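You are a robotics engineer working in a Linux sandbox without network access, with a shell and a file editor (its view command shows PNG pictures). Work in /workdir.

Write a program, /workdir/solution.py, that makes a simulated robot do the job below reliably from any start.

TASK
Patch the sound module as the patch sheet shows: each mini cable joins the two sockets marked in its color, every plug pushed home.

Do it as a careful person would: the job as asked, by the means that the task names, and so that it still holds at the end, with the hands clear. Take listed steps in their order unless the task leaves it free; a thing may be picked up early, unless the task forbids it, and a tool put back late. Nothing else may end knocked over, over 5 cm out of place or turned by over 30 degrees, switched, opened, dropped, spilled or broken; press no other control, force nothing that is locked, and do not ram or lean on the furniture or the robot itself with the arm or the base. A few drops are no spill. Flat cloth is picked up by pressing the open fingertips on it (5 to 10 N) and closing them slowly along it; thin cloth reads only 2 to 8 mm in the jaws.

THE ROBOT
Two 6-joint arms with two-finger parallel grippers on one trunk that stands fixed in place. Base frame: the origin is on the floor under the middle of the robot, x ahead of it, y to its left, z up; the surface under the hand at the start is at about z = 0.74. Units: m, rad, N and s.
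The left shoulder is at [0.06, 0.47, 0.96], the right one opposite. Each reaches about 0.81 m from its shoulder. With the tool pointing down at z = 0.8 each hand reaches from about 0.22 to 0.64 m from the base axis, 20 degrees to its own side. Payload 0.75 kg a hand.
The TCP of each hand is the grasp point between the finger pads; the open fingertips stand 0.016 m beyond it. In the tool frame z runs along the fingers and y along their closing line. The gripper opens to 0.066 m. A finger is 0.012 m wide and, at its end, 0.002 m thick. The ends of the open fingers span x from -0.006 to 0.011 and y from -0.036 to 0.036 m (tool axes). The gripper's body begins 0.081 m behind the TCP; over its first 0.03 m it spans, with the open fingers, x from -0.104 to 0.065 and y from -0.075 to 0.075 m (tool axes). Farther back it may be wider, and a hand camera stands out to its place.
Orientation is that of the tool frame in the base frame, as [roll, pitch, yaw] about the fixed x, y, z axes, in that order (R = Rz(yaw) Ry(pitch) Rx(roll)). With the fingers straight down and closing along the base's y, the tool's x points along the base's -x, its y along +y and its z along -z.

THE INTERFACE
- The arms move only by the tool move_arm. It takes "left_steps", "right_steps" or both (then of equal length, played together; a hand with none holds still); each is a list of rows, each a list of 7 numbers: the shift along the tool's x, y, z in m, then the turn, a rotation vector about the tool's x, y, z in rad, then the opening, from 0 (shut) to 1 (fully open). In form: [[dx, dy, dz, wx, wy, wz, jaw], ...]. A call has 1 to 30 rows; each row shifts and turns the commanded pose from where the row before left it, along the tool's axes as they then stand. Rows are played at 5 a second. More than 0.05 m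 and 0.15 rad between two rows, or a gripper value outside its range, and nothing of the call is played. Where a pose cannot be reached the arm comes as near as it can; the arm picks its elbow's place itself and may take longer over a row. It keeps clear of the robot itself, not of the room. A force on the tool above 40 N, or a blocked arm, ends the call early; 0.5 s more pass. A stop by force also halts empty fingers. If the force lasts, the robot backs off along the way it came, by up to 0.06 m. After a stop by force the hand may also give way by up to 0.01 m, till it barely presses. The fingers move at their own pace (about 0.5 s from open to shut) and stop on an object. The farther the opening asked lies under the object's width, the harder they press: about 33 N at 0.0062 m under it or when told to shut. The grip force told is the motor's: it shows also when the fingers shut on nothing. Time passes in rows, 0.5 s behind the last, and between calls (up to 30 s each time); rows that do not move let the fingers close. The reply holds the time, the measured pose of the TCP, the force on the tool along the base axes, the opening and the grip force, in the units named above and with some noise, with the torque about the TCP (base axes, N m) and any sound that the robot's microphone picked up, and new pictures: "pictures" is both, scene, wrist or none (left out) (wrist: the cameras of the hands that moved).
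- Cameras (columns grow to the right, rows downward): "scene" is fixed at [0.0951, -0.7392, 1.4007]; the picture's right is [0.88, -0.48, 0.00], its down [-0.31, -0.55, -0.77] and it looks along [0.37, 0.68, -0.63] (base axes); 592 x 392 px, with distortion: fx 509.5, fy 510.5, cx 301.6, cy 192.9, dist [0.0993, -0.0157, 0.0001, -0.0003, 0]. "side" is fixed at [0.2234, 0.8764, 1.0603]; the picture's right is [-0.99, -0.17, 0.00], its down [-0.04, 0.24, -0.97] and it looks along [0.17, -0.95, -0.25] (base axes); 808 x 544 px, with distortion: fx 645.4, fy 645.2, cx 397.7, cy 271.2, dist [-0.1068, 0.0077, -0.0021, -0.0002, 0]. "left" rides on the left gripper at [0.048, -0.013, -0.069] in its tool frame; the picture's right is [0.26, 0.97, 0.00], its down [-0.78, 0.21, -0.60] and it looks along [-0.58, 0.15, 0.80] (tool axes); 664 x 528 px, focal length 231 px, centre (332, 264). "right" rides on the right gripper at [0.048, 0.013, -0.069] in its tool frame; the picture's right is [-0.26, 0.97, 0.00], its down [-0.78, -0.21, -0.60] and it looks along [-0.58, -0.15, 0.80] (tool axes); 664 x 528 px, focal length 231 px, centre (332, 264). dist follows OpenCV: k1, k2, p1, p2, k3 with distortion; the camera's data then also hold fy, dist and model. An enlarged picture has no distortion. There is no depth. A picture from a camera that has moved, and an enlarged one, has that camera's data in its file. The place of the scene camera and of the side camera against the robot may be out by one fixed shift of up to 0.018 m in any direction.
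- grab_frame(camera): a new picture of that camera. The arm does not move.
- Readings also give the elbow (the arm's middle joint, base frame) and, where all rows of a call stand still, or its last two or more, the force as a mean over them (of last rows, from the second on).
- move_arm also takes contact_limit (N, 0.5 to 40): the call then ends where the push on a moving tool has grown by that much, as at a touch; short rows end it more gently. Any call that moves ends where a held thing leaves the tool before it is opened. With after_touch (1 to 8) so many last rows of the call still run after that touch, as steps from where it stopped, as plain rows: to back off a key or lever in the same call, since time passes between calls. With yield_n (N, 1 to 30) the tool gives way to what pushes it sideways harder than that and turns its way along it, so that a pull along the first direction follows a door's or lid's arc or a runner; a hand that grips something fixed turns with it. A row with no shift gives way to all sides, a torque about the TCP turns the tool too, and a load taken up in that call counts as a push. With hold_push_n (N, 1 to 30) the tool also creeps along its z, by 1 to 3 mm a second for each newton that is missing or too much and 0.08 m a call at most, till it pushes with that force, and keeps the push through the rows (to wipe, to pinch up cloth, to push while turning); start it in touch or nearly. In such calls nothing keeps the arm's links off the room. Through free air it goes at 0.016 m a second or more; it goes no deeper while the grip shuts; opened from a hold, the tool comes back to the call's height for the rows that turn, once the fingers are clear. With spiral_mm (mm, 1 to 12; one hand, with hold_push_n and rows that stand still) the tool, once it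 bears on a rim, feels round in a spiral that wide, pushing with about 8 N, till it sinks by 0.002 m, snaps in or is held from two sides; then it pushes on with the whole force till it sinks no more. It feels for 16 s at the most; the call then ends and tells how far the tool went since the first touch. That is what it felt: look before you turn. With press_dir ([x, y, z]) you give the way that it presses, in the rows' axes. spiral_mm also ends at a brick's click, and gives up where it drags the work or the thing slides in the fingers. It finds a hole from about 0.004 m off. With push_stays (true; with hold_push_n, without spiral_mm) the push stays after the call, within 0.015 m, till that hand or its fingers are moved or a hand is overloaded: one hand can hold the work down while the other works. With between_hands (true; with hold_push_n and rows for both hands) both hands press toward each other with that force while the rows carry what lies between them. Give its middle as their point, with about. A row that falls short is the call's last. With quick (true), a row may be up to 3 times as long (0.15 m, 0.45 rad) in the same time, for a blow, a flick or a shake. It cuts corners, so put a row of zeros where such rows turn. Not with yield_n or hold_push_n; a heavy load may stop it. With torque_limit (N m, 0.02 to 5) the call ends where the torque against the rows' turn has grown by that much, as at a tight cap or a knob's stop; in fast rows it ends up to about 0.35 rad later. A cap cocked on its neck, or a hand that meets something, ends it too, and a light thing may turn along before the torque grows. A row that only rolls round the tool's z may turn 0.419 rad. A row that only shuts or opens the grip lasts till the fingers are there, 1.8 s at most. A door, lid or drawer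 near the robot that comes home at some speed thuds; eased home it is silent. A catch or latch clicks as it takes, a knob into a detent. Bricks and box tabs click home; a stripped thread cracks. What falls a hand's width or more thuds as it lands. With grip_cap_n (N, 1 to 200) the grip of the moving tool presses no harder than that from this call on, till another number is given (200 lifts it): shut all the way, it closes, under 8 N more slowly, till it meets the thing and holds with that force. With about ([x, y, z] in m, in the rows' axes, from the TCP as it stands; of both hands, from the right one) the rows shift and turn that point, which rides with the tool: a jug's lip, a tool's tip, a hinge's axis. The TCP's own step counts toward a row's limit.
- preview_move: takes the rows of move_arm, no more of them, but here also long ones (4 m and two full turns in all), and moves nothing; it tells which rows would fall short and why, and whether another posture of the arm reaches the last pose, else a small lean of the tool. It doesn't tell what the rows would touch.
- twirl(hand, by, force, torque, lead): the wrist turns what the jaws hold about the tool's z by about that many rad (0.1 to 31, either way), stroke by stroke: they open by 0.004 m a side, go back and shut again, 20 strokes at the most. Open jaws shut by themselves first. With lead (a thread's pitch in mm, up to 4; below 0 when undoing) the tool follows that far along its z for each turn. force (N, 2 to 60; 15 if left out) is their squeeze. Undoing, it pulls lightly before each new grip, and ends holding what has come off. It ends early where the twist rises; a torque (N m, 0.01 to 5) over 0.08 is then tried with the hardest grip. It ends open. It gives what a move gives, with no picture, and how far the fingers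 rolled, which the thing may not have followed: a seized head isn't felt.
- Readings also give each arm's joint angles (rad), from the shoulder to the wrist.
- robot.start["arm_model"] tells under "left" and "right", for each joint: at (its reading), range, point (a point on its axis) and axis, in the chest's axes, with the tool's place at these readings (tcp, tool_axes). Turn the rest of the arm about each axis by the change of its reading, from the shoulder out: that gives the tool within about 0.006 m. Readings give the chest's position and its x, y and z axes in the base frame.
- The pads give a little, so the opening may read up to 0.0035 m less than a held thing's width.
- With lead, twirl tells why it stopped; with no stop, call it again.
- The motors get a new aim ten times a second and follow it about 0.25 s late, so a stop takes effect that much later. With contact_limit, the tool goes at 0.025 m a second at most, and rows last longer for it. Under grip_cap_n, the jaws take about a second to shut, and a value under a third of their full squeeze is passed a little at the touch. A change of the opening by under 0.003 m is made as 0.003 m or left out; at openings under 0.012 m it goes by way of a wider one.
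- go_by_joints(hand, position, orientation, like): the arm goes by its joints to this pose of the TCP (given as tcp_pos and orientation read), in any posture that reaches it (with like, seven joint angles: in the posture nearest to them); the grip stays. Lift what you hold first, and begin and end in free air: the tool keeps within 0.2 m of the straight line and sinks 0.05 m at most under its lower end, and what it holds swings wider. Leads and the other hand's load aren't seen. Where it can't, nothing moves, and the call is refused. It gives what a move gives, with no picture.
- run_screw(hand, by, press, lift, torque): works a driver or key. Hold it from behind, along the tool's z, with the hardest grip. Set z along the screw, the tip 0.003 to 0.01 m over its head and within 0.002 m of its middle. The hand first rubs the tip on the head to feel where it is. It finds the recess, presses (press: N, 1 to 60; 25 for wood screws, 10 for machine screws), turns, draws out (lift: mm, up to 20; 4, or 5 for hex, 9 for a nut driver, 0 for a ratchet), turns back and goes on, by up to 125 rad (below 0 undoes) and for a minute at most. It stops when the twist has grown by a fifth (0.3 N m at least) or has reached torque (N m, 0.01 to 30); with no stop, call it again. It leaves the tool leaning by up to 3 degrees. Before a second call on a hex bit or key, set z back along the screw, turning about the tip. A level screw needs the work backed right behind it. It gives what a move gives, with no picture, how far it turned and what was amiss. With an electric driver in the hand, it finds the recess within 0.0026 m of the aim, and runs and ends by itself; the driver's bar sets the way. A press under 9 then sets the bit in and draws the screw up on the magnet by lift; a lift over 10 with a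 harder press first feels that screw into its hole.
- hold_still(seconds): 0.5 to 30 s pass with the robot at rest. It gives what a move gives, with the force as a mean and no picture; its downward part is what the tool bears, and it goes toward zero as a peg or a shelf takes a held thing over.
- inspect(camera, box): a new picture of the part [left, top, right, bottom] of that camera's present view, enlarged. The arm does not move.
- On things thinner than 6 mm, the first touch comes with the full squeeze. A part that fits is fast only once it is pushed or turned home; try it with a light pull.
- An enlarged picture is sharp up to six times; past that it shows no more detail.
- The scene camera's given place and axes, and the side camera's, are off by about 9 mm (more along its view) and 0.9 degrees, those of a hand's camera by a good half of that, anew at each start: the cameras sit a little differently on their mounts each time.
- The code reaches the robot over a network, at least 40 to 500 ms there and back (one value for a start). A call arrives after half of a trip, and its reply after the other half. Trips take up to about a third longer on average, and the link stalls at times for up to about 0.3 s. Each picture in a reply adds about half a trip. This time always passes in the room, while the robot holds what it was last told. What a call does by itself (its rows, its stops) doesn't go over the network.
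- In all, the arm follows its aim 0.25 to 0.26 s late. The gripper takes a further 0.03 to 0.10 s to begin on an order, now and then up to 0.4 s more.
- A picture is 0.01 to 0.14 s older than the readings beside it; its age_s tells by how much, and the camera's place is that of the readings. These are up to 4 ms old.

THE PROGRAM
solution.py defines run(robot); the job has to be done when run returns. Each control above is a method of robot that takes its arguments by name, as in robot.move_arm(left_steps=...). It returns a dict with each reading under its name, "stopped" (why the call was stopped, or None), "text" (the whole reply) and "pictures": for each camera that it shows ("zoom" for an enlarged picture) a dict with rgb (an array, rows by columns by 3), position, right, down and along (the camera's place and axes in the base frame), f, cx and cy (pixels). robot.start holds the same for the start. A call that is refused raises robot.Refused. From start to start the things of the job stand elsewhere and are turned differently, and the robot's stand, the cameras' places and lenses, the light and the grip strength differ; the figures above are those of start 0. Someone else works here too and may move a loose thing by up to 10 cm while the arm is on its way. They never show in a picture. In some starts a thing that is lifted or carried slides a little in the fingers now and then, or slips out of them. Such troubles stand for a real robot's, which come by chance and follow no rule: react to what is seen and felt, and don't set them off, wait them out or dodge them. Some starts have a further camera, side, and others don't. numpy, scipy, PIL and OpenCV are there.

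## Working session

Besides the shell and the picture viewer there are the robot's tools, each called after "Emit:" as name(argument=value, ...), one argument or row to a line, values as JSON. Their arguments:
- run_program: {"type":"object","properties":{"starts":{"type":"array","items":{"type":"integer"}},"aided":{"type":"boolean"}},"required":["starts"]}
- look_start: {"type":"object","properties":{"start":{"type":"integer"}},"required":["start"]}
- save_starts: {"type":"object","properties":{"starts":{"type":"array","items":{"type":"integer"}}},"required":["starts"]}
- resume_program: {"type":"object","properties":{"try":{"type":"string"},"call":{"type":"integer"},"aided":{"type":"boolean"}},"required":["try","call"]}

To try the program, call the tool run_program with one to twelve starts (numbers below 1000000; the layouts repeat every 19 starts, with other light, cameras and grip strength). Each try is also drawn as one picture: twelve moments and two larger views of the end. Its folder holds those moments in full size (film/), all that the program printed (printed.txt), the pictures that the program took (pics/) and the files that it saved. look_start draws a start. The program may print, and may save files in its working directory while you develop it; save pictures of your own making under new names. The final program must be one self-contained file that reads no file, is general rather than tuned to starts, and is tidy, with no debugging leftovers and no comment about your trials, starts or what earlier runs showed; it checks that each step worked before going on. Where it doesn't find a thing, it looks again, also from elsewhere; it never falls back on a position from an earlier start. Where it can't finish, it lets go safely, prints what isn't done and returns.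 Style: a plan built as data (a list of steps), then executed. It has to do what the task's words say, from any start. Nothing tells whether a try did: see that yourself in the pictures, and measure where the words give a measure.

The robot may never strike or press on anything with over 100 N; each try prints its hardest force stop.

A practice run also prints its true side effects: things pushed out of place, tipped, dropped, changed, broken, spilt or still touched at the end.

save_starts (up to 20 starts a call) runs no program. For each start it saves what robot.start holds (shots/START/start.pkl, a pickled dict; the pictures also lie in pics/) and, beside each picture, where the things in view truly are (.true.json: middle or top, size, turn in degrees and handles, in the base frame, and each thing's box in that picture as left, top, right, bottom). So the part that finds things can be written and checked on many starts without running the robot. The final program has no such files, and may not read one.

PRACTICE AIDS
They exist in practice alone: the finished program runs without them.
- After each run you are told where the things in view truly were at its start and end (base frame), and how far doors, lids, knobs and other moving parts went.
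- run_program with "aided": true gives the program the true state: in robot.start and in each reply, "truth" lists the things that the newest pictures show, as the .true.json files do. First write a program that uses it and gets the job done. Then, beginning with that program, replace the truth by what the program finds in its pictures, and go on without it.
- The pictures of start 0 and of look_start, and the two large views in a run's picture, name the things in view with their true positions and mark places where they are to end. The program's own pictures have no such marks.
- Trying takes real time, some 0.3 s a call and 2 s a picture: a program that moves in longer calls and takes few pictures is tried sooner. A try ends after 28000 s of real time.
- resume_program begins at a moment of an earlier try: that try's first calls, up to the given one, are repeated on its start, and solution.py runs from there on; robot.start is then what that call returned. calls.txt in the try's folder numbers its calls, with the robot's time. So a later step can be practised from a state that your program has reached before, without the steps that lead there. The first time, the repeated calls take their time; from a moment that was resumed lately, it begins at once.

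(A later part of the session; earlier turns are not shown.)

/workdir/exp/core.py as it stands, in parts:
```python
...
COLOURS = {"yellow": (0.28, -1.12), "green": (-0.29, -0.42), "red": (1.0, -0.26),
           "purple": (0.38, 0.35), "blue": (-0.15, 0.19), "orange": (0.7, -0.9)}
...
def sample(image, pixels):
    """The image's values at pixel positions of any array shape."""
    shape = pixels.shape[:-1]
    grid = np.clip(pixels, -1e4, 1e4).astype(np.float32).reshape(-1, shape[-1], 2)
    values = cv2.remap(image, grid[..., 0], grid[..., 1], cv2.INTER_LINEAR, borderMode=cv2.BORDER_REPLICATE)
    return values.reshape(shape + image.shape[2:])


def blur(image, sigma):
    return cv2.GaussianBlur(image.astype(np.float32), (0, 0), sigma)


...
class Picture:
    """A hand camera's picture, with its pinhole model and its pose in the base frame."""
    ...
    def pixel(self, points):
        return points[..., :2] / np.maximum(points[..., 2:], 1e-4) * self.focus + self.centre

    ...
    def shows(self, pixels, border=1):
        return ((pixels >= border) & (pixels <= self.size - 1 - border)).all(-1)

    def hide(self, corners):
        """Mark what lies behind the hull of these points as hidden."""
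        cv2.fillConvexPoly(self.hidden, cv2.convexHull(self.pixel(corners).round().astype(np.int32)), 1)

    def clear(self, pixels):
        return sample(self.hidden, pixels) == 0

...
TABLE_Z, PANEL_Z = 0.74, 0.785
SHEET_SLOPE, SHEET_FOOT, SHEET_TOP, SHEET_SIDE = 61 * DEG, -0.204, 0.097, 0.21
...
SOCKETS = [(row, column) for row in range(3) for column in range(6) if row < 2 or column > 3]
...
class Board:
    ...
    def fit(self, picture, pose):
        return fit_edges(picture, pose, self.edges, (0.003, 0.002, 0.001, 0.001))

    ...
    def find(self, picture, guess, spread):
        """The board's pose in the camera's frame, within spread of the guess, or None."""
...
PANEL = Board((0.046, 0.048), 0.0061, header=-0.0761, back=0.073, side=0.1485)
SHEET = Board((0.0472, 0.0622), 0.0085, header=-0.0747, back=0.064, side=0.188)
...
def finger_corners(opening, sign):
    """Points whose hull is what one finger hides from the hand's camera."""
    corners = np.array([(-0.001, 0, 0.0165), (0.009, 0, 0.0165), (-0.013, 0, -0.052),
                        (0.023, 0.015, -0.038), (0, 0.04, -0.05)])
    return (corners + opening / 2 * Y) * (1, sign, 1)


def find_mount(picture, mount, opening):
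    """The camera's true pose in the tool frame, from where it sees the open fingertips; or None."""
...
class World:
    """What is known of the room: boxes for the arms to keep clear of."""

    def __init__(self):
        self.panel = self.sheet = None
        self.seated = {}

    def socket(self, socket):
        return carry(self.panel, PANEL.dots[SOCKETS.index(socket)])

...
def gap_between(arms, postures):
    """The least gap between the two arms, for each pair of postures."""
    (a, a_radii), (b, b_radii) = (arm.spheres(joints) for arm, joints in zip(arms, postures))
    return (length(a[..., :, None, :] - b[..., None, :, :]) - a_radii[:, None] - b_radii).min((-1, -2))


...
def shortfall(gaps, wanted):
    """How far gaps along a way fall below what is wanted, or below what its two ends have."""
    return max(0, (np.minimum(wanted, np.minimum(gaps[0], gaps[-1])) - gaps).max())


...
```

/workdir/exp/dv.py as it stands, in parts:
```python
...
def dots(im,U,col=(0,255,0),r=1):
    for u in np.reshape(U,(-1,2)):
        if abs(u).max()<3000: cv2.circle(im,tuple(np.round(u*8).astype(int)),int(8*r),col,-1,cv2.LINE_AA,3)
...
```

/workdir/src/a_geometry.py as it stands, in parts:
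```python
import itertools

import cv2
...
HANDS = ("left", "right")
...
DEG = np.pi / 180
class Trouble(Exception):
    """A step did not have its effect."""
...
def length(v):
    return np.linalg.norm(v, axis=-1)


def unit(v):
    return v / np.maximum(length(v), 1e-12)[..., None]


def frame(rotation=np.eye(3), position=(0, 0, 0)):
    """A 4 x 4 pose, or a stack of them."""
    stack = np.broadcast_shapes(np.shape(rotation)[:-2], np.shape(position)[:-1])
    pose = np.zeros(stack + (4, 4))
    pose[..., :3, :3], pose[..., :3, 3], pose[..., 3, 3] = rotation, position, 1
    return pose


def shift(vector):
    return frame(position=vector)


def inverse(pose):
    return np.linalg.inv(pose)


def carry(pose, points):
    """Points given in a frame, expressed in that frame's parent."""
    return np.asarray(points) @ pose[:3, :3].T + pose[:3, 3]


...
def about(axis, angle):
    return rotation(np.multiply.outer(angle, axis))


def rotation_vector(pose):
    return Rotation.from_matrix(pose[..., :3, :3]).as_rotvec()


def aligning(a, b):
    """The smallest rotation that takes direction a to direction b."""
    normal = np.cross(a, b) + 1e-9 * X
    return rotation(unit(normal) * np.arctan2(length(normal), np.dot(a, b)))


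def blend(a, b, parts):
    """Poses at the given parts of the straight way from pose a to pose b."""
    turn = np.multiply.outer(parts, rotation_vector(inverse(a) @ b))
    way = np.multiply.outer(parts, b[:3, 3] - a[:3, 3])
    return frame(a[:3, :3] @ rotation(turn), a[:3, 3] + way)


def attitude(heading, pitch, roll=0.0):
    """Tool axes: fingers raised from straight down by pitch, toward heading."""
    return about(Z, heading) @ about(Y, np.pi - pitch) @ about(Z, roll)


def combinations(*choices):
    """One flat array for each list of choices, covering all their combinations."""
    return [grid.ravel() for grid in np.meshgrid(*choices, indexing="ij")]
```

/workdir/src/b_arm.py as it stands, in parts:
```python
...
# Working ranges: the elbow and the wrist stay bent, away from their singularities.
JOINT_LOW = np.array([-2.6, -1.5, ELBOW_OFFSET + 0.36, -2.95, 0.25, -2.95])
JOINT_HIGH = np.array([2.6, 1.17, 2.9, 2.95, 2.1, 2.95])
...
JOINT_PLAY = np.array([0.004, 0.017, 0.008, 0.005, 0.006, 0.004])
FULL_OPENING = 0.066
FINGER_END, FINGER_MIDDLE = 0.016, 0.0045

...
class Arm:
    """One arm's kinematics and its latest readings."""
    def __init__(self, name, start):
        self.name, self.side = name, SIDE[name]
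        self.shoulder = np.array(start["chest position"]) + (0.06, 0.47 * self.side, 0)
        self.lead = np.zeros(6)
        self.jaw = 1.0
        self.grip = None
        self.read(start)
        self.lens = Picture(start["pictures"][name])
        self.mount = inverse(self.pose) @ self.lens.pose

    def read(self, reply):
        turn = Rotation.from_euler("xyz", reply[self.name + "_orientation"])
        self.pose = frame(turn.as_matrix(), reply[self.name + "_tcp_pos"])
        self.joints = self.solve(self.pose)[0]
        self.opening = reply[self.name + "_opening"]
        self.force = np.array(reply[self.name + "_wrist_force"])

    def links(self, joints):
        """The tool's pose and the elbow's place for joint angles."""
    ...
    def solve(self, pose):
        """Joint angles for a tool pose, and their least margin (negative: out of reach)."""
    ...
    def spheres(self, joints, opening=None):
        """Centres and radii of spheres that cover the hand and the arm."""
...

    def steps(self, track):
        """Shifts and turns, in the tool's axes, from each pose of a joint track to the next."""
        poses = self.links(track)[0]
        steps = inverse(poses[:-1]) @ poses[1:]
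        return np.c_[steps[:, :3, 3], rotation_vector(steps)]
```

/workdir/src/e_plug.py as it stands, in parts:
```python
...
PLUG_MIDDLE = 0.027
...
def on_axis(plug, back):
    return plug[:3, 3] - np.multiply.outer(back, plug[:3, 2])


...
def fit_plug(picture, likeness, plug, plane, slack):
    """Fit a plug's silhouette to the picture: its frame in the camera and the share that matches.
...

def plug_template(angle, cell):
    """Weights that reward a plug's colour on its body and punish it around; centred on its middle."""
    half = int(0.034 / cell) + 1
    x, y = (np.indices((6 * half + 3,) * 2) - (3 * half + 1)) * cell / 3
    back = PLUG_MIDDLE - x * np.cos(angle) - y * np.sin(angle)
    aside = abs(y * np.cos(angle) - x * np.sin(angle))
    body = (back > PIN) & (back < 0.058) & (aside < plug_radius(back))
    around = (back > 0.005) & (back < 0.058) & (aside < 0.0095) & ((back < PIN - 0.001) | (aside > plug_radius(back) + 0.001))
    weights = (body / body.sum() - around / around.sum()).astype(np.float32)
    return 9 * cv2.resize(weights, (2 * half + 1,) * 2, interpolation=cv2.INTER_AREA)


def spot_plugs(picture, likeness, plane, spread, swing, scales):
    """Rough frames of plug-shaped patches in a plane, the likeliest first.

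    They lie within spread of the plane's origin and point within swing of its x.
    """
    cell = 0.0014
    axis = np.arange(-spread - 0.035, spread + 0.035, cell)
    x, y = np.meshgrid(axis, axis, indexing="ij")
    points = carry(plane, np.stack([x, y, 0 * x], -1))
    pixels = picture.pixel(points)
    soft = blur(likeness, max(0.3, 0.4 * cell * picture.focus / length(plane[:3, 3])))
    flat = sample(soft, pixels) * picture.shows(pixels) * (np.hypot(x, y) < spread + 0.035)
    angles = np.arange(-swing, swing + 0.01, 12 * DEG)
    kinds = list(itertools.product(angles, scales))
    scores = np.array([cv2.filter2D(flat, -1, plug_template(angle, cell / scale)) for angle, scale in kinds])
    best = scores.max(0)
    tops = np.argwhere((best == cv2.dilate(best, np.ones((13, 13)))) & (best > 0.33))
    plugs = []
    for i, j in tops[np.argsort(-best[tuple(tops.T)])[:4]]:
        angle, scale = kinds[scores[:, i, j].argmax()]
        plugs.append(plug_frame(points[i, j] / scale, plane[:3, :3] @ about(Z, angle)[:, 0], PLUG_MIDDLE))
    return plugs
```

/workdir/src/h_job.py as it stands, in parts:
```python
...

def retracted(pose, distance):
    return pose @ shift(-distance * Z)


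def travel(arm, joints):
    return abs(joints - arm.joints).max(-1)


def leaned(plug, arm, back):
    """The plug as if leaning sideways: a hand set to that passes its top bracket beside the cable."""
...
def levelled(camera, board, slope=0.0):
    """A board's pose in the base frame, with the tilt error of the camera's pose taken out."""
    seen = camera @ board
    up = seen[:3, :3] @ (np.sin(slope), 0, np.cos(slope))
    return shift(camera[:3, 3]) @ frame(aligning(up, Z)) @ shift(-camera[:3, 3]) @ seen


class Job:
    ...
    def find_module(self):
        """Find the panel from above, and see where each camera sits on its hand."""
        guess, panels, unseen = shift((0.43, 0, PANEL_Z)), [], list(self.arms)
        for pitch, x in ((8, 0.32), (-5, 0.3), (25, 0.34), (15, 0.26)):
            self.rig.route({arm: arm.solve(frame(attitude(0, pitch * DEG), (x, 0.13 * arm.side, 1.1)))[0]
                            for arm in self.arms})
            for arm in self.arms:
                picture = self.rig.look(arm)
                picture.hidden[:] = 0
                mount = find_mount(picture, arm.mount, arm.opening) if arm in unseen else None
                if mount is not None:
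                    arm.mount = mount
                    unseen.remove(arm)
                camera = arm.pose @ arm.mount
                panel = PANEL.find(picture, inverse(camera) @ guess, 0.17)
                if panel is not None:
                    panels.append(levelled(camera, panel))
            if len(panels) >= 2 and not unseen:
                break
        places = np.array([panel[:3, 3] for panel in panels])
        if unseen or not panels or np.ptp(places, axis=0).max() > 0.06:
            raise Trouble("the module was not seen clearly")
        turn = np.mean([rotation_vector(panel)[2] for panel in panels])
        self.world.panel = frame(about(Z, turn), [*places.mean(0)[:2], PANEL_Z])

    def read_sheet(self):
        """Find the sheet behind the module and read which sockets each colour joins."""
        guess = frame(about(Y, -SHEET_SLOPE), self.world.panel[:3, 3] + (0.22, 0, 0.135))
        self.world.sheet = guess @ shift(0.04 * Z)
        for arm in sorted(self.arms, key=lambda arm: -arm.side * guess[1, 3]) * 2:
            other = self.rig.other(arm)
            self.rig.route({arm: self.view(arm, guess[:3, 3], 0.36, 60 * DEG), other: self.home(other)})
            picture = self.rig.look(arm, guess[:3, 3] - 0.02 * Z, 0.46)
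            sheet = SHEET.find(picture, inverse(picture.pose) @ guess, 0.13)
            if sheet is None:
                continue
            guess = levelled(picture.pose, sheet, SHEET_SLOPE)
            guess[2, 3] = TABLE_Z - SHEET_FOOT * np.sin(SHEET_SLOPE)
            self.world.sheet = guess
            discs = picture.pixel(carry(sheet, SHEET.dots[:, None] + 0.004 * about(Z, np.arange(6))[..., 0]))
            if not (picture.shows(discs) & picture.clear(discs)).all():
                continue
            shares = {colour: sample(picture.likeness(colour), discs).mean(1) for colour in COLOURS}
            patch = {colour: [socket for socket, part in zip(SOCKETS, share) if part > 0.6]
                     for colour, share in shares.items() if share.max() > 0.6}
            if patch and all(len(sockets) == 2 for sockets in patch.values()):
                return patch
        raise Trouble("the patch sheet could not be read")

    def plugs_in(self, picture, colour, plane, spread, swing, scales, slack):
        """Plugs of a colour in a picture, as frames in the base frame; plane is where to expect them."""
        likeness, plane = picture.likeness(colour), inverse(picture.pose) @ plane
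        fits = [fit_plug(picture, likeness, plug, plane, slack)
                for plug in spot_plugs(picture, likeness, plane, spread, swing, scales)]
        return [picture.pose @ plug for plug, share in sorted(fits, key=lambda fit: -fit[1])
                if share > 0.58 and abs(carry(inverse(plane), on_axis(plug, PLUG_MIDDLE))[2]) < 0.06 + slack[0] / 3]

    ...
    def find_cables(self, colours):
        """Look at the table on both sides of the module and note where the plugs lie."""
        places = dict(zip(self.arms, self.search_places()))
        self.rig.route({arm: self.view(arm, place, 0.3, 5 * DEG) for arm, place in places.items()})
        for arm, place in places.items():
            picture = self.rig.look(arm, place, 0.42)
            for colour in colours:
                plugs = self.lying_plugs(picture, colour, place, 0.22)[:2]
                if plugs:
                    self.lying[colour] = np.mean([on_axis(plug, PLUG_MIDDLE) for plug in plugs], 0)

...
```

```bash
cd /workdir; cp -r src src_old
python3 - <<'E'
p='src/b_arm.py'; s=open(p).read()
s=s.replace("ELBOW_OFFSET + 0.36","ELBOW_OFFSET + 0.3")
s=s.replace("FULL_OPENING = 0.066\n","JOINT_STIFFNESS = np.array([160, 215, 440, 52, 110, 50])\nFULL_OPENING = 0.066\n")
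s=s.replace('''    def steps(self, track):''','''    def give(self, force):
        """How far the joints give way when the tool exerts a force."""
        places = self.links(self.joints + 1e-6 * np.eye(7, 6))[0][:, :3, 3]
        return (places[:6] - places[6]) @ force / 1e-6 / JOINT_STIFFNESS

    def steps(self, track):''')
s=s.replace("        self.force = np.array(reply[self.name + \"_wrist_force\"])\n","        self.force = np.array(reply[self.name + \"_wrist_force\"])  # DEV\n")
open(p,'w').write(s)
p='src/a_geometry.py'; s=open(p).read()
s=s.replace("import itertools\n","import functools\nimport itertools\n")
s+='''

def retracted(pose, distance):
    return pose @ shift(-distance * Z)


def level(direction):
    return unit(direction * (1, 1, 0))
'''
open(p,'w').write(s)
p='src/e_plug.py'; s=open(p).read()
s=s.replace("def plug_template(","@functools.cache\ndef plug_template(")
s=s.replace('''    angles = np.arange(-swing, swing + 0.01, 12 * DEG)
''','''    rows, columns = np.nonzero(blur(flat, 2) > 0.55)
    if not len(rows):
        return []
    window = np.s_[max(0, rows.min() - 25):rows.max() + 25, max(0, columns.min() - 25):columns.max() + 25]
    flat, points = flat[window], points[window]
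    angles = np.arange(-swing, swing + 0.01, 12 * DEG)
''')
open(p,'w').write(s)
E
cat > src/f_world.py <<'E'


# ------------------------------------------------------------------ obstacles

class World:
    """What is known of the room: boxes for the arms to keep clear of."""

    def __init__(self):
        self.panel = self.sheet = None
        self.seated = {}

    def socket(self, socket):
        return carry(self.panel, PANEL.dots[SOCKETS.index(socket)])

    def plug_box(self, socket):
        return frame(self.panel[:3, :3], self.socket(socket) + 0.024 * Z), (0.005, 0.005, 0.024)

    def boxes(self):
        """Poses and half sizes: the table, the robot's deck and bases, the module, its plugs and the sheet."""
        boxes = [(shift((0.7, 0, TABLE_Z - 0.1)), (0.6, 1.5, 0.1)), (shift((0, 0, 0.735)), (0.17, 0.65, 0.1))]
        boxes += [(shift((0.06, 0.47 * side, 0.92)), (0.08, 0.08, 0.09)) for side in (-1, 1)]
        if self.panel is not None:
            boxes += [(self.panel @ shift((-0.009, 0, -0.025)), (0.092, 0.166, 0.025)),
                      (self.panel @ shift((0.052, 0.048, 0.009)), (0.011, 0.083, 0.009))]
            boxes += [self.plug_box(socket) for socket in self.seated]
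        if self.sheet is not None:
            half = (SHEET_TOP - SHEET_FOOT) / 2
            boxes.append((self.sheet @ shift((SHEET_FOOT + half, 0, -0.1)), (half, SHEET_SIDE, 0.1)))
        return boxes

    def gaps(self, arm, joints, opening=None, boxes=None):
        """For each posture, the arm's gap to each box (last axis); negative where they overlap."""
        centres, radii = arm.spheres(joints, opening)
        gaps = []
        for pose, half in boxes or self.boxes():
            beyond = abs((centres - pose[:3, 3]) @ pose[:3, :3]) - half
            gaps.append((length(beyond.clip(0)) + beyond.max(-1).clip(None, 0) - radii).min(-1))
        return np.stack(gaps, -1)


def crowding(gaps, room):
    """A cost that grows as gaps fall below room, and steeply where things overlap."""
    return (1 - gaps / room).clip(0) ** 2 + 300 * (-0.003 - gaps).clip(0)


def gap_between(arms, postures):
    """The least gap between the two arms, for each pair of postures."""
    (a, a_radii), (b, b_radii) = (arm.spheres(joints) for arm, joints in zip(arms, postures))
    return (length(a[..., :, None, :] - b[..., None, :, :]) - a_radii[:, None] - b_radii).min((-1, -2))


def shortfall(gaps, wanted):
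    """How far gaps along a way fall below what is wanted, or below what its two ends have."""
    return max(0, (np.minimum(wanted, np.minimum(gaps[0], gaps[-1])) - gaps).max())
E
cat > src/g_rig.py <<'E'


# ------------------------------------------------------------ moving, looking

ROW_SHIFT, ROW_TURN, CALL_ROWS = 0.047, 0.142, 30
CABLE_REACH = 0.225
DETOURS = sorted(itertools.product((0, 0.03, 0.07, 0.12, -0.04), (0, 0.04, 0.08, 0.13)), key=length)


class Rig:
    """Both arms: straight moves, routes around obstacles, pushes, grips and pictures."""

    def __init__(self, robot, world):
        self.robot, self.world = robot, world
        self.arms = [Arm(name, robot.start) for name in HANDS]
        self.dropped = {}

    def other(self, arm):
        return self.arms[arm is self.arms[0]]

    def read(self, reply):
        for arm in self.arms:
            arm.read(reply)
        return reply

    def check_grips(self):
        lost = [arm for arm in self.arms if arm.grip and arm.opening < 0.004]
        for arm in lost:
            colour, arm.grip = arm.grip.colour, None
            self.dropped[colour] = arm.pose[:3, 3]
        if lost:
            raise Trouble(f"the {colour} cable slipped out of the {lost[0].name} hand")

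    def command(self, aims, **options):
        """One call of move_arm through joint commands for some arms; returns its reply."""
        rows = {arm.name + "_steps": [[*row, arm.jaw] for row in arm.steps(aim).tolist()] for arm, aim in aims.items()}
        reply = self.read(self.robot.move_arm(**rows, **options))
        for arm, aim in aims.items():
            arm.lead = np.zeros(6) if reply["stopped"] else aim[-1] - arm.joints
        return reply

    def play(self, tracks, pace=0.85, eased=False, **options):
        """Play joint tracks of equal length, one for each moving arm.

        pace is the share of full speed. An eased move starts and ends softly, so that cables swing little.
        """
        aims = {arm: arm.aims(track) for arm, track in tracks.items()}
        steps = np.array([arm.steps(aim) for arm, aim in aims.items()])
        sizes = np.maximum(length(steps[..., :3]) / ROW_SHIFT, length(steps[..., 3:]) / ROW_TURN).max(0)
        way = np.r_[0, np.cumsum(sizes + 1e-9)]
        rows = way[-1] / pace * (np.pi / 2 if eased else 1)
        calls = int(rows / CALL_ROWS) + 1
        shares = np.linspace(0, 1, int(rows / calls) + 2)
        for done in range(calls):
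            marks = way[-1] * (done + (np.sin(shares * np.pi / 2) ** 2 if eased else shares)) / calls
            reply = self.command({arm: np.transpose([np.interp(marks, way, joint) for joint in aim.T])
                                  for arm, aim in aims.items()}, **options)
            astray = max(abs(arm.lead).max() for arm in aims)
            for arm in aims:
                arm.lead = arm.lead.clip(-JOINT_PLAY, JOINT_PLAY)
            self.check_grips()
            if reply["stopped"] or astray > 0.15:
                raise Trouble(f"a move ended early ({reply['stopped'] or 'it fell short'})")

    def track(self, arm, poses):
        """Joints through poses that begin near the present one."""
        joints, margin = arm.solve(poses)
        if margin.min() < -0.12 or abs(np.diff([arm.joints, *joints], axis=0)).max() > 0.6:
            raise Trouble(f"the {arm.name} hand cannot go straight there")
        return joints

    def straight(self, arm, pose, pace=0.6, **options):
        """Move the tool along a straight line."""
        self.play({arm: self.track(arm, blend(arm.pose, pose, np.linspace(0, 1, 13)[1:]))}, pace, **options)

    def press(self, arm, poses, forces):
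        """Go through poses, one a row, with the joints wound up to push straight down with these forces."""
        aims = arm.aims(self.track(arm, poses)) + np.outer([0, *forces], arm.give(-Z))
        reply = self.command({arm: aims})
        self.check_grips()
        return reply

    def tether(self, places):
        """The length spanned by a cable that is held at both ends, for the hands at these places."""
        ends = [place for arm, place in zip(self.arms, places) if arm.grip]
        held = [arm.grip.colour for arm in self.arms if arm.grip]
        ends += [self.world.socket(socket) + 0.02 * Z for socket, colour in self.world.seated.items() if colour in held]
        return length(ends[0] - ends[1]) if len(ends) == 2 else np.zeros(len(places[0]))

    def way(self, arm, goal, detour, floor):
        """The way to joint angles, bowed up and inward by a detour: joints, places, and its lack of room."""
        parts = np.linspace(0, 1, 25)
        joints = arm.joints + np.outer(parts, goal - arm.joints)
        poses = arm.links(joints)[0]
        if any(detour):
            bow = np.sin(np.pi * parts)[:, None] ** 0.7
            poses = shift(bow * (detour[0] * Z + detour[1] * level(arm.shoulder - poses[:, :3, 3]))) @ poses
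            joints, margin = arm.solve(poses)
            if margin.min() < min(0, margin[0]) - 0.02 or abs(np.diff(joints, axis=0)).max() > 0.45:
                return joints, poses[:, :3, 3], np.inf
        lack = shortfall(self.world.gaps(arm, joints), 0.035) + shortfall(poses[:, 2, 3] - floor, 0)
        return joints, poses[:, :3, 3], lack

    def route(self, goals, floor=0.0):
        """Move arms to joint goals by the least detours that keep them clear, and above a floor."""
        way = functools.cache(lambda arm, detour: self.way(arm, goals.get(arm, arm.joints), detour, floor))
        choices = itertools.product(*(DETOURS if arm in goals else DETOURS[:1] for arm in self.arms))
        least, best = 0.025, None
        for detours in sorted(choices, key=lambda detours: length(detours).sum()):
            tracks, places, lacks = zip(*map(way, self.arms, detours))
            lack = sum(lacks) + shortfall(CABLE_REACH - self.tether(places), 0)
            if lack < least:
                lack += shortfall(gap_between(self.arms, tracks), 0.04)
            if lack < least:
                least, best = lack, tracks
            if least < 0.003:
                break
        if best is None:
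            raise Trouble("there is no clear way for the hands")
        self.play({arm: track[1:] for arm, track in zip(self.arms, best) if arm in goals},
                  eased=any(arm.grip for arm in goals))

    def cheapest(self, arm, poses, costs, what, room=0.03, further=lambda joints: 0):
        """The joints of the reachable pose that costs least, obstacles and further costs included."""
        joints, margin = arm.solve(poses)
        costs = costs + cramp(margin)
        best = np.argsort(costs)[:150]
        costs = costs[best] + 2 * crowding(self.world.gaps(arm, joints[best]), room).sum(-1) + further(joints[best])
        if costs.min() == np.inf:
            raise Trouble(f"the {arm.name} hand cannot reach {what}")
        return joints[best[costs.argmin()]]

    def wait(self, seconds):
        self.read(self.robot.hold_still(seconds=seconds))
        self.check_grips()

    def set_jaw(self, arm, opening, **options):
        """Open or shut the fingers where the hand stands."""
        arm.jaw = opening / FULL_OPENING
        self.command({arm: np.array([arm.joints + arm.lead] * 2)}, **options)

    def look(self, arm, target=None, size=0.0):
        """A picture from the hand, enlarged to about size metres around a target; fingers marked as hidden."""
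        if target is None:
            picture = Picture(self.robot.grab_frame(camera=arm.name)["pictures"][arm.name])
        else:
            point, lens = carry(inverse(arm.pose @ arm.mount), target), arm.lens
            half = lens.size / 2 * min(1, size * lens.focus / max(point[2], 0.05) / lens.size[1])
            middle = np.clip(lens.pixel(point), half, lens.size - half)
            box = np.r_[middle - half, middle + half].round().astype(int).tolist()
            picture = Picture(self.robot.inspect(camera=arm.name, box=box)["pictures"]["zoom"])
            for sign in [-arm.side] if arm.grip else [-1, 1]:
                picture.hide(carry(inverse(arm.mount), finger_corners(arm.opening, sign)))
        picture.pose = arm.pose @ arm.mount
        return picture


def cramp(margin):
    """A cost for postures near the joints' limits; infinite beyond them."""
    return np.where(margin > 0, (1 - margin / 0.25).clip(0) ** 2, np.inf)
E
cat > src/h_survey.py <<'E'


# ------------------------------------------------------------- finding things

def levelled(camera, board, slope=0.0):
    """A board's pose in the base frame, with the tilt error of the camera's pose taken out."""
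    seen = camera @ board
    up = seen[:3, :3] @ (np.sin(slope), 0, np.cos(slope))
    return shift(camera[:3, 3]) @ frame(aligning(up, Z)) @ shift(-camera[:3, 3]) @ seen


def plugs_in(picture, colour, plane, spread, swing, scales, slack):
    """Plugs of a colour in a picture, as frames in the base frame; plane is where to expect them."""
    likeness, plane = picture.likeness(colour), inverse(picture.pose) @ plane
    fits = [fit_plug(picture, likeness, plug, plane, slack)
            for plug in spot_plugs(picture, likeness, plane, spread, swing, scales)]
    return [picture.pose @ plug for plug, share in sorted(fits, key=lambda fit: -fit[1])
            if share > 0.58 and abs(carry(inverse(plane), on_axis(plug, PLUG_MIDDLE))[2]) < 0.06 + slack[0] / 3]


class Survey:
    """Finds the module, the sheet and the loose cables with the hands' cameras."""

    def __init__(self, rig):
        self.rig, self.world, self.arms = rig, rig.world, rig.arms
        self.lying = {}

    def view(self, arm, target, distance, pitch=0.0):
        """Joints that point the hand at a target from a distance, near the wished pitch."""
        turns, tilts, rolls, ways = combinations(np.arange(-90, 91, 15) * DEG, np.arange(-15, 46, 7.5) * DEG,
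                                                 np.arange(-90, 91, 30) * DEG, distance * np.array([1, 1.2, 1.45]))
        poses = frame(attitude(turns, pitch + tilts, rolls), target) @ shift(np.outer(-ways, Z) - 0.02 * X)
        wished = attitude(0, pitch)
        costs = 3 * length(poses[:, :3, 2] - wished[:, 2]) + length(poses[:, :3, 0] - wished[:, 0]) + 2 * ways / distance
        return self.rig.cheapest(arm, poses, costs, "a view", room=0.06)

    def find_module(self):
        """Find the panel from above, and see where each camera sits on its hand."""
        guess, panels, unseen = shift((0.43, 0, PANEL_Z)), [], list(self.arms)
        for pitch, x in ((8, 0.32), (-5, 0.3), (25, 0.34), (15, 0.26)):
            self.rig.route({arm: arm.solve(frame(attitude(0, pitch * DEG), (x, 0.13 * arm.side, 1.1)))[0]
                            for arm in self.arms})
            for arm in self.arms:
                picture = self.rig.look(arm)
                mount = find_mount(picture, arm.mount, arm.opening) if arm in unseen else None
                if mount is not None:
                    arm.mount = mount
                    unseen.remove(arm)
                camera = arm.pose @ arm.mount
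                panel = PANEL.find(picture, inverse(camera) @ guess, 0.17)
                if panel is not None:
                    panels.append(levelled(camera, panel))
            if len(panels) >= 2 and not unseen:
                break
        places = np.array([panel[:3, 3] for panel in panels])
        if unseen or not panels or np.ptp(places, axis=0).max() > 0.06:
            raise Trouble("the module was not seen clearly")
        turn = np.mean([rotation_vector(panel)[2] for panel in panels])
        self.world.panel = frame(about(Z, turn), [*places.mean(0)[:2], PANEL_Z])

    def read_sheet(self):
        """Find the sheet behind the module and read which sockets each colour joins."""
        guess = frame(about(Y, -SHEET_SLOPE), self.world.panel[:3, 3] + (0.22, 0, 0.135))
        self.world.sheet = guess @ shift(0.04 * Z)
        for arm in sorted(self.arms, key=lambda arm: -arm.side * guess[1, 3]) * 2:
            other = self.rig.other(arm)
            self.rig.route({arm: self.view(arm, guess[:3, 3], 0.36, 60 * DEG), other: other.home})
            picture = self.rig.look(arm, guess[:3, 3] - 0.02 * Z, 0.46)
            sheet = SHEET.find(picture, inverse(picture.pose) @ guess, 0.13)
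            if sheet is None:
                continue
            guess = levelled(picture.pose, sheet, SHEET_SLOPE)
            guess[2, 3] = TABLE_Z - SHEET_FOOT * np.sin(SHEET_SLOPE)
            self.world.sheet = guess
            discs = picture.pixel(carry(sheet, SHEET.dots[:, None] + 0.004 * about(Z, np.arange(6))[..., 0]))
            if not (picture.shows(discs) & picture.clear(discs)).all():
                continue
            shares = {colour: sample(picture.likeness(colour), discs).mean(1) for colour in COLOURS}
            wiring = {colour: [socket for socket, part in zip(SOCKETS, share) if part > 0.6]
                      for colour, share in shares.items() if share.max() > 0.6}
            if wiring and all(len(sockets) == 2 for sockets in wiring.values()):
                return wiring
        raise Trouble("the patch sheet could not be read")

    def places(self):
        """Places to search: beside the module first, then all around it and on it."""
        return [carry(self.world.panel, (x, y, TABLE_Z - PANEL_Z))
                for x, y in ((-0.05, 0.3), (-0.05, -0.3), (-0.15, 0.2), (-0.15, -0.2), (-0.15, 0), (0.08, 0.27),
                             (0.08, -0.27), (-0.14, 0.42), (-0.14, -0.42), (0.03, 0.45), (0.03, -0.45), (0, 0.08), (0, -0.08))]

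    def note_plugs(self, picture, colour, place, spread, scales):
        """The plugs of a colour that lie around a place; remembers where they are."""
        plane = shift([*place[:2], TABLE_Z + 0.008])
        plugs = plugs_in(picture, colour, plane, spread, np.pi, scales, (0.015, 0.15))[:2]
        if plugs:
            self.lying[colour] = np.mean([on_axis(plug, PLUG_MIDDLE) for plug in plugs], 0)
        return plugs

    def find_cables(self, colours):
        """Look at the table on both sides of the module and note where the plugs lie."""
        places = dict(zip(self.arms, self.places()))
        self.rig.route({arm: self.view(arm, place, 0.3, 5 * DEG) for arm, place in places.items()})
        for arm, place in places.items():
            picture = self.rig.look(arm, place, 0.46)
            for colour in colours:
                self.note_plugs(picture, colour, place, 0.24, (1,))

    def search(self, colour):
        """Look for a cable where it fell or last lay, then all around; yields pictures and the plugs in them."""
        known = [self.rig.dropped.pop(colour, None), self.lying.get(colour)]
        for place in [place for place in known if place is not None] + self.places():
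            place = np.array([*place[:2], TABLE_Z])
            arm = min(self.arms, key=lambda arm: length(place - arm.shoulder))
            other = self.rig.other(arm)
            over_module = (abs(carry(inverse(self.world.panel), place)[:2]) < (0.13, 0.19)).all()
            arm.jaw = other.jaw = 1.0
            self.rig.route({arm: self.view(arm, place, 0.22 if over_module else 0.15), other: other.home})
            picture = self.rig.look(arm, place, 0.26)
            plugs = self.note_plugs(picture, colour, place, 0.16, (1, 1.2))
            if plugs:
                yield picture, plugs
E
python3 - <<'E'
p='/workdir/src/b_arm.py'; s=open(p).read()
s=s.replace("        self.mount = inverse(self.pose) @ self.lens.pose\n","        self.mount = inverse(self.pose) @ self.lens.pose\n        self.home = self.solve(frame(attitude(-0.5 * self.side, 25 * DEG), (0.3, 0.24 * self.side, 1.1)))[0]\n")
open(p,'w').write(s)
E
git init -q . 2>/dev/null; rm src/h_job.py
```

```text
(no output)
```

```bash
cd /workdir && ls -la . src src_old dev exp && wc -l src/*.py src_old/*.py && cat build.py
```

```text
.:
total 128
drwxr-xr-x 12 agent agent  4096 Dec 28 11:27 .
drwxr-xr-x 22 root  root   4096 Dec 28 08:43 ..
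drwx------  3 agent agent  4096 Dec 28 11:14 .config
-rw-r--r--  1 agent agent   444 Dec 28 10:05 build.py
drwxr-xr-x  2 agent agent  4096 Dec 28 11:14 dev
drwxr-xr-x  3 agent agent  4096 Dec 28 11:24 exp
drwxr-xr-x  2 agent agent  4096 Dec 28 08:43 pics
drwxr-xr-x 39 agent agent  4096 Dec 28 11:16 runs
drwxr-xr-x 21 agent agent  4096 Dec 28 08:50 shots
-rw-r--r--  1 agent agent 66733 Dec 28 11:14 solution.py
drwxr-xr-x  2 agent agent  4096 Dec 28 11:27 src
drwxr-xr-x  2 agent agent  4096 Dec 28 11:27 src_old
drwxr-xr-x  3 agent agent  4096 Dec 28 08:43 start0
drwxr-xr-x  2 agent agent  4096 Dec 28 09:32 v

dev:
total 28
drwxr-xr-x  2 agent agent 4096 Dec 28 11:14 .
drwxr-xr-x 12 agent agent 4096 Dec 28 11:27 ..
-rw-r--r--  1 agent agent  211 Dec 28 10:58 d1.py
-rw-r--r--  1 agent agent 2703 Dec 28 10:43 hook.py
-rw-r--r--  1 agent agent 2245 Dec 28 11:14 k.py
-rw-r--r--  1 agent agent  240 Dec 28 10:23 r.py
-rw-r--r--  1 agent agent 1780 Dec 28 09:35 survey0.py

exp:
total 208
drwxr-xr-x  3 agent agent  4096 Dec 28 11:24 .
drwxr-xr-x 12 agent agent  4096 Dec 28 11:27 ..
-rw-r--r--  1 agent agent 35168 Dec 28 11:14 D.npy
drwxr-xr-x  2 agent agent  4096 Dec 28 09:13 __pycache__
-rw-r--r--  1 agent agent   812 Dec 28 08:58 cam.py
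-rw-r--r--  1 agent agent 61783 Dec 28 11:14 core.py
-rw-r--r--  1 agent agent  2274 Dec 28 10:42 dv.py
-rw-r--r--  1 agent agent  2577 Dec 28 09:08 geo.py
-rw-r--r--  1 agent agent 14865 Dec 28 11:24 lay.pkl
-rw-r--r--  1 agent agent  1515 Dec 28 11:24 lay.py
-rw-r--r--  1 agent agent  5651 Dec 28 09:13 lib.py
-rw-r--r--  1 agent agent  4852 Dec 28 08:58 mod0.pkl
-rw-r--r--  1 agent agent  1684 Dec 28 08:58 mod0.py
-rw-r--r--  1 agent agent   598 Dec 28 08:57 mont.py
-rw-r--r--  1 agent agent  2339 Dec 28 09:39 sheet0.py
-rw-r--r--  1 agent agent   880 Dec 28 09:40 t1.py
-rw-r--r--  1 agent agent  2832 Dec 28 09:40 t2.py
-rw-r--r--  1 agent agent  1539 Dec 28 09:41 t3.py
-rw-r--r--  1 agent agent  1566 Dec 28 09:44 t4.py
-rw-r--r--  1 agent agent   674 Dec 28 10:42 t5.py
-rw-r--r--  1 agent agent  1963 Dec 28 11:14 t6.py
-rw-r--r--  1 agent agent  1179 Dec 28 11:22 t7.py
-rw-r--r--  1 agent agent  6156 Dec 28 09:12 vis.py

src:
total 64
drwxr-xr-x  2 agent agent 4096 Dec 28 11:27 .
drwxr-xr-x 12 agent agent 4096 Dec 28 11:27 ..
-rw-r--r--  1 agent agent 2472 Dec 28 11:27 a_geometry.py
-rw-r--r--  1 agent agent 5219 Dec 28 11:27 b_arm.py
-rw-r--r--  1 agent agent 3808 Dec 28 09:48 c_picture.py
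-rw-r--r--  1 agent agent 9737 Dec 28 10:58 d_board.py
-rw-r--r--  1 agent agent 7034 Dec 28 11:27 e_plug.py
-rw-r--r--  1 agent agent 2505 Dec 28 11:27 f_world.py
-rw-r--r--  1 agent agent 8179 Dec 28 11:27 g_rig.py
-rw-r--r--  1 agent agent 7007 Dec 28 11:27 h_survey.py

src_old:
total 84
drwxr-xr-x  2 agent agent  4096 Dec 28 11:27 .
drwxr-xr-x 12 agent agent  4096 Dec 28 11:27 ..
-rw-r--r--  1 agent agent  2320 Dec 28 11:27 a_geometry.py
-rw-r--r--  1 agent agent  4798 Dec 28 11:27 b_arm.py
-rw-r--r--  1 agent agent  3808 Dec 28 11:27 c_picture.py
-rw-r--r--  1 agent agent  9737 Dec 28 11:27 d_board.py
-rw-r--r--  1 agent agent  6769 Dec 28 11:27 e_plug.py
-rw-r--r--  1 agent agent  2311 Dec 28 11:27 f_world.py
-rw-r--r--  1 agent agent  7455 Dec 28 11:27 g_rig.py
-rw-r--r--  1 agent agent 24585 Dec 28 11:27 h_job.py
    93 src/a_geometry.py
   100 src/b_arm.py
    82 src/c_picture.py
   170 src/d_board.py
   134 src/e_plug.py
    54 src/f_world.py
   160 src/g_rig.py
   121 src/h_survey.py
    84 src_old/a_geometry.py
    93 src_old/b_arm.py
    82 src_old/c_picture.py
   170 src_old/d_board.py
   128 src_old/e_plug.py
    46 src_old/f_world.py
   144 src_old/g_rig.py
   433 src_old/h_job.py
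  2094 total
import sys,glob
parts=sorted(glob.glob('/workdir/src/[a-z]_*.py'))
code=''.join(open(p).read() for p in parts)
open('/workdir/exp/core.py','w').write(code)
if len(sys.argv)>1:
    if sys.argv[1]=='final': code=''.join(l for l in code.splitlines(True) if '# DEV' not in l)
    else: code+='\n\n'+open('/workdir/dev/hook.py').read()+open(sys.argv[1]).read()
    compile(code,'solution.py','exec')
    open('/workdir/solution.py','w').write(code)
```

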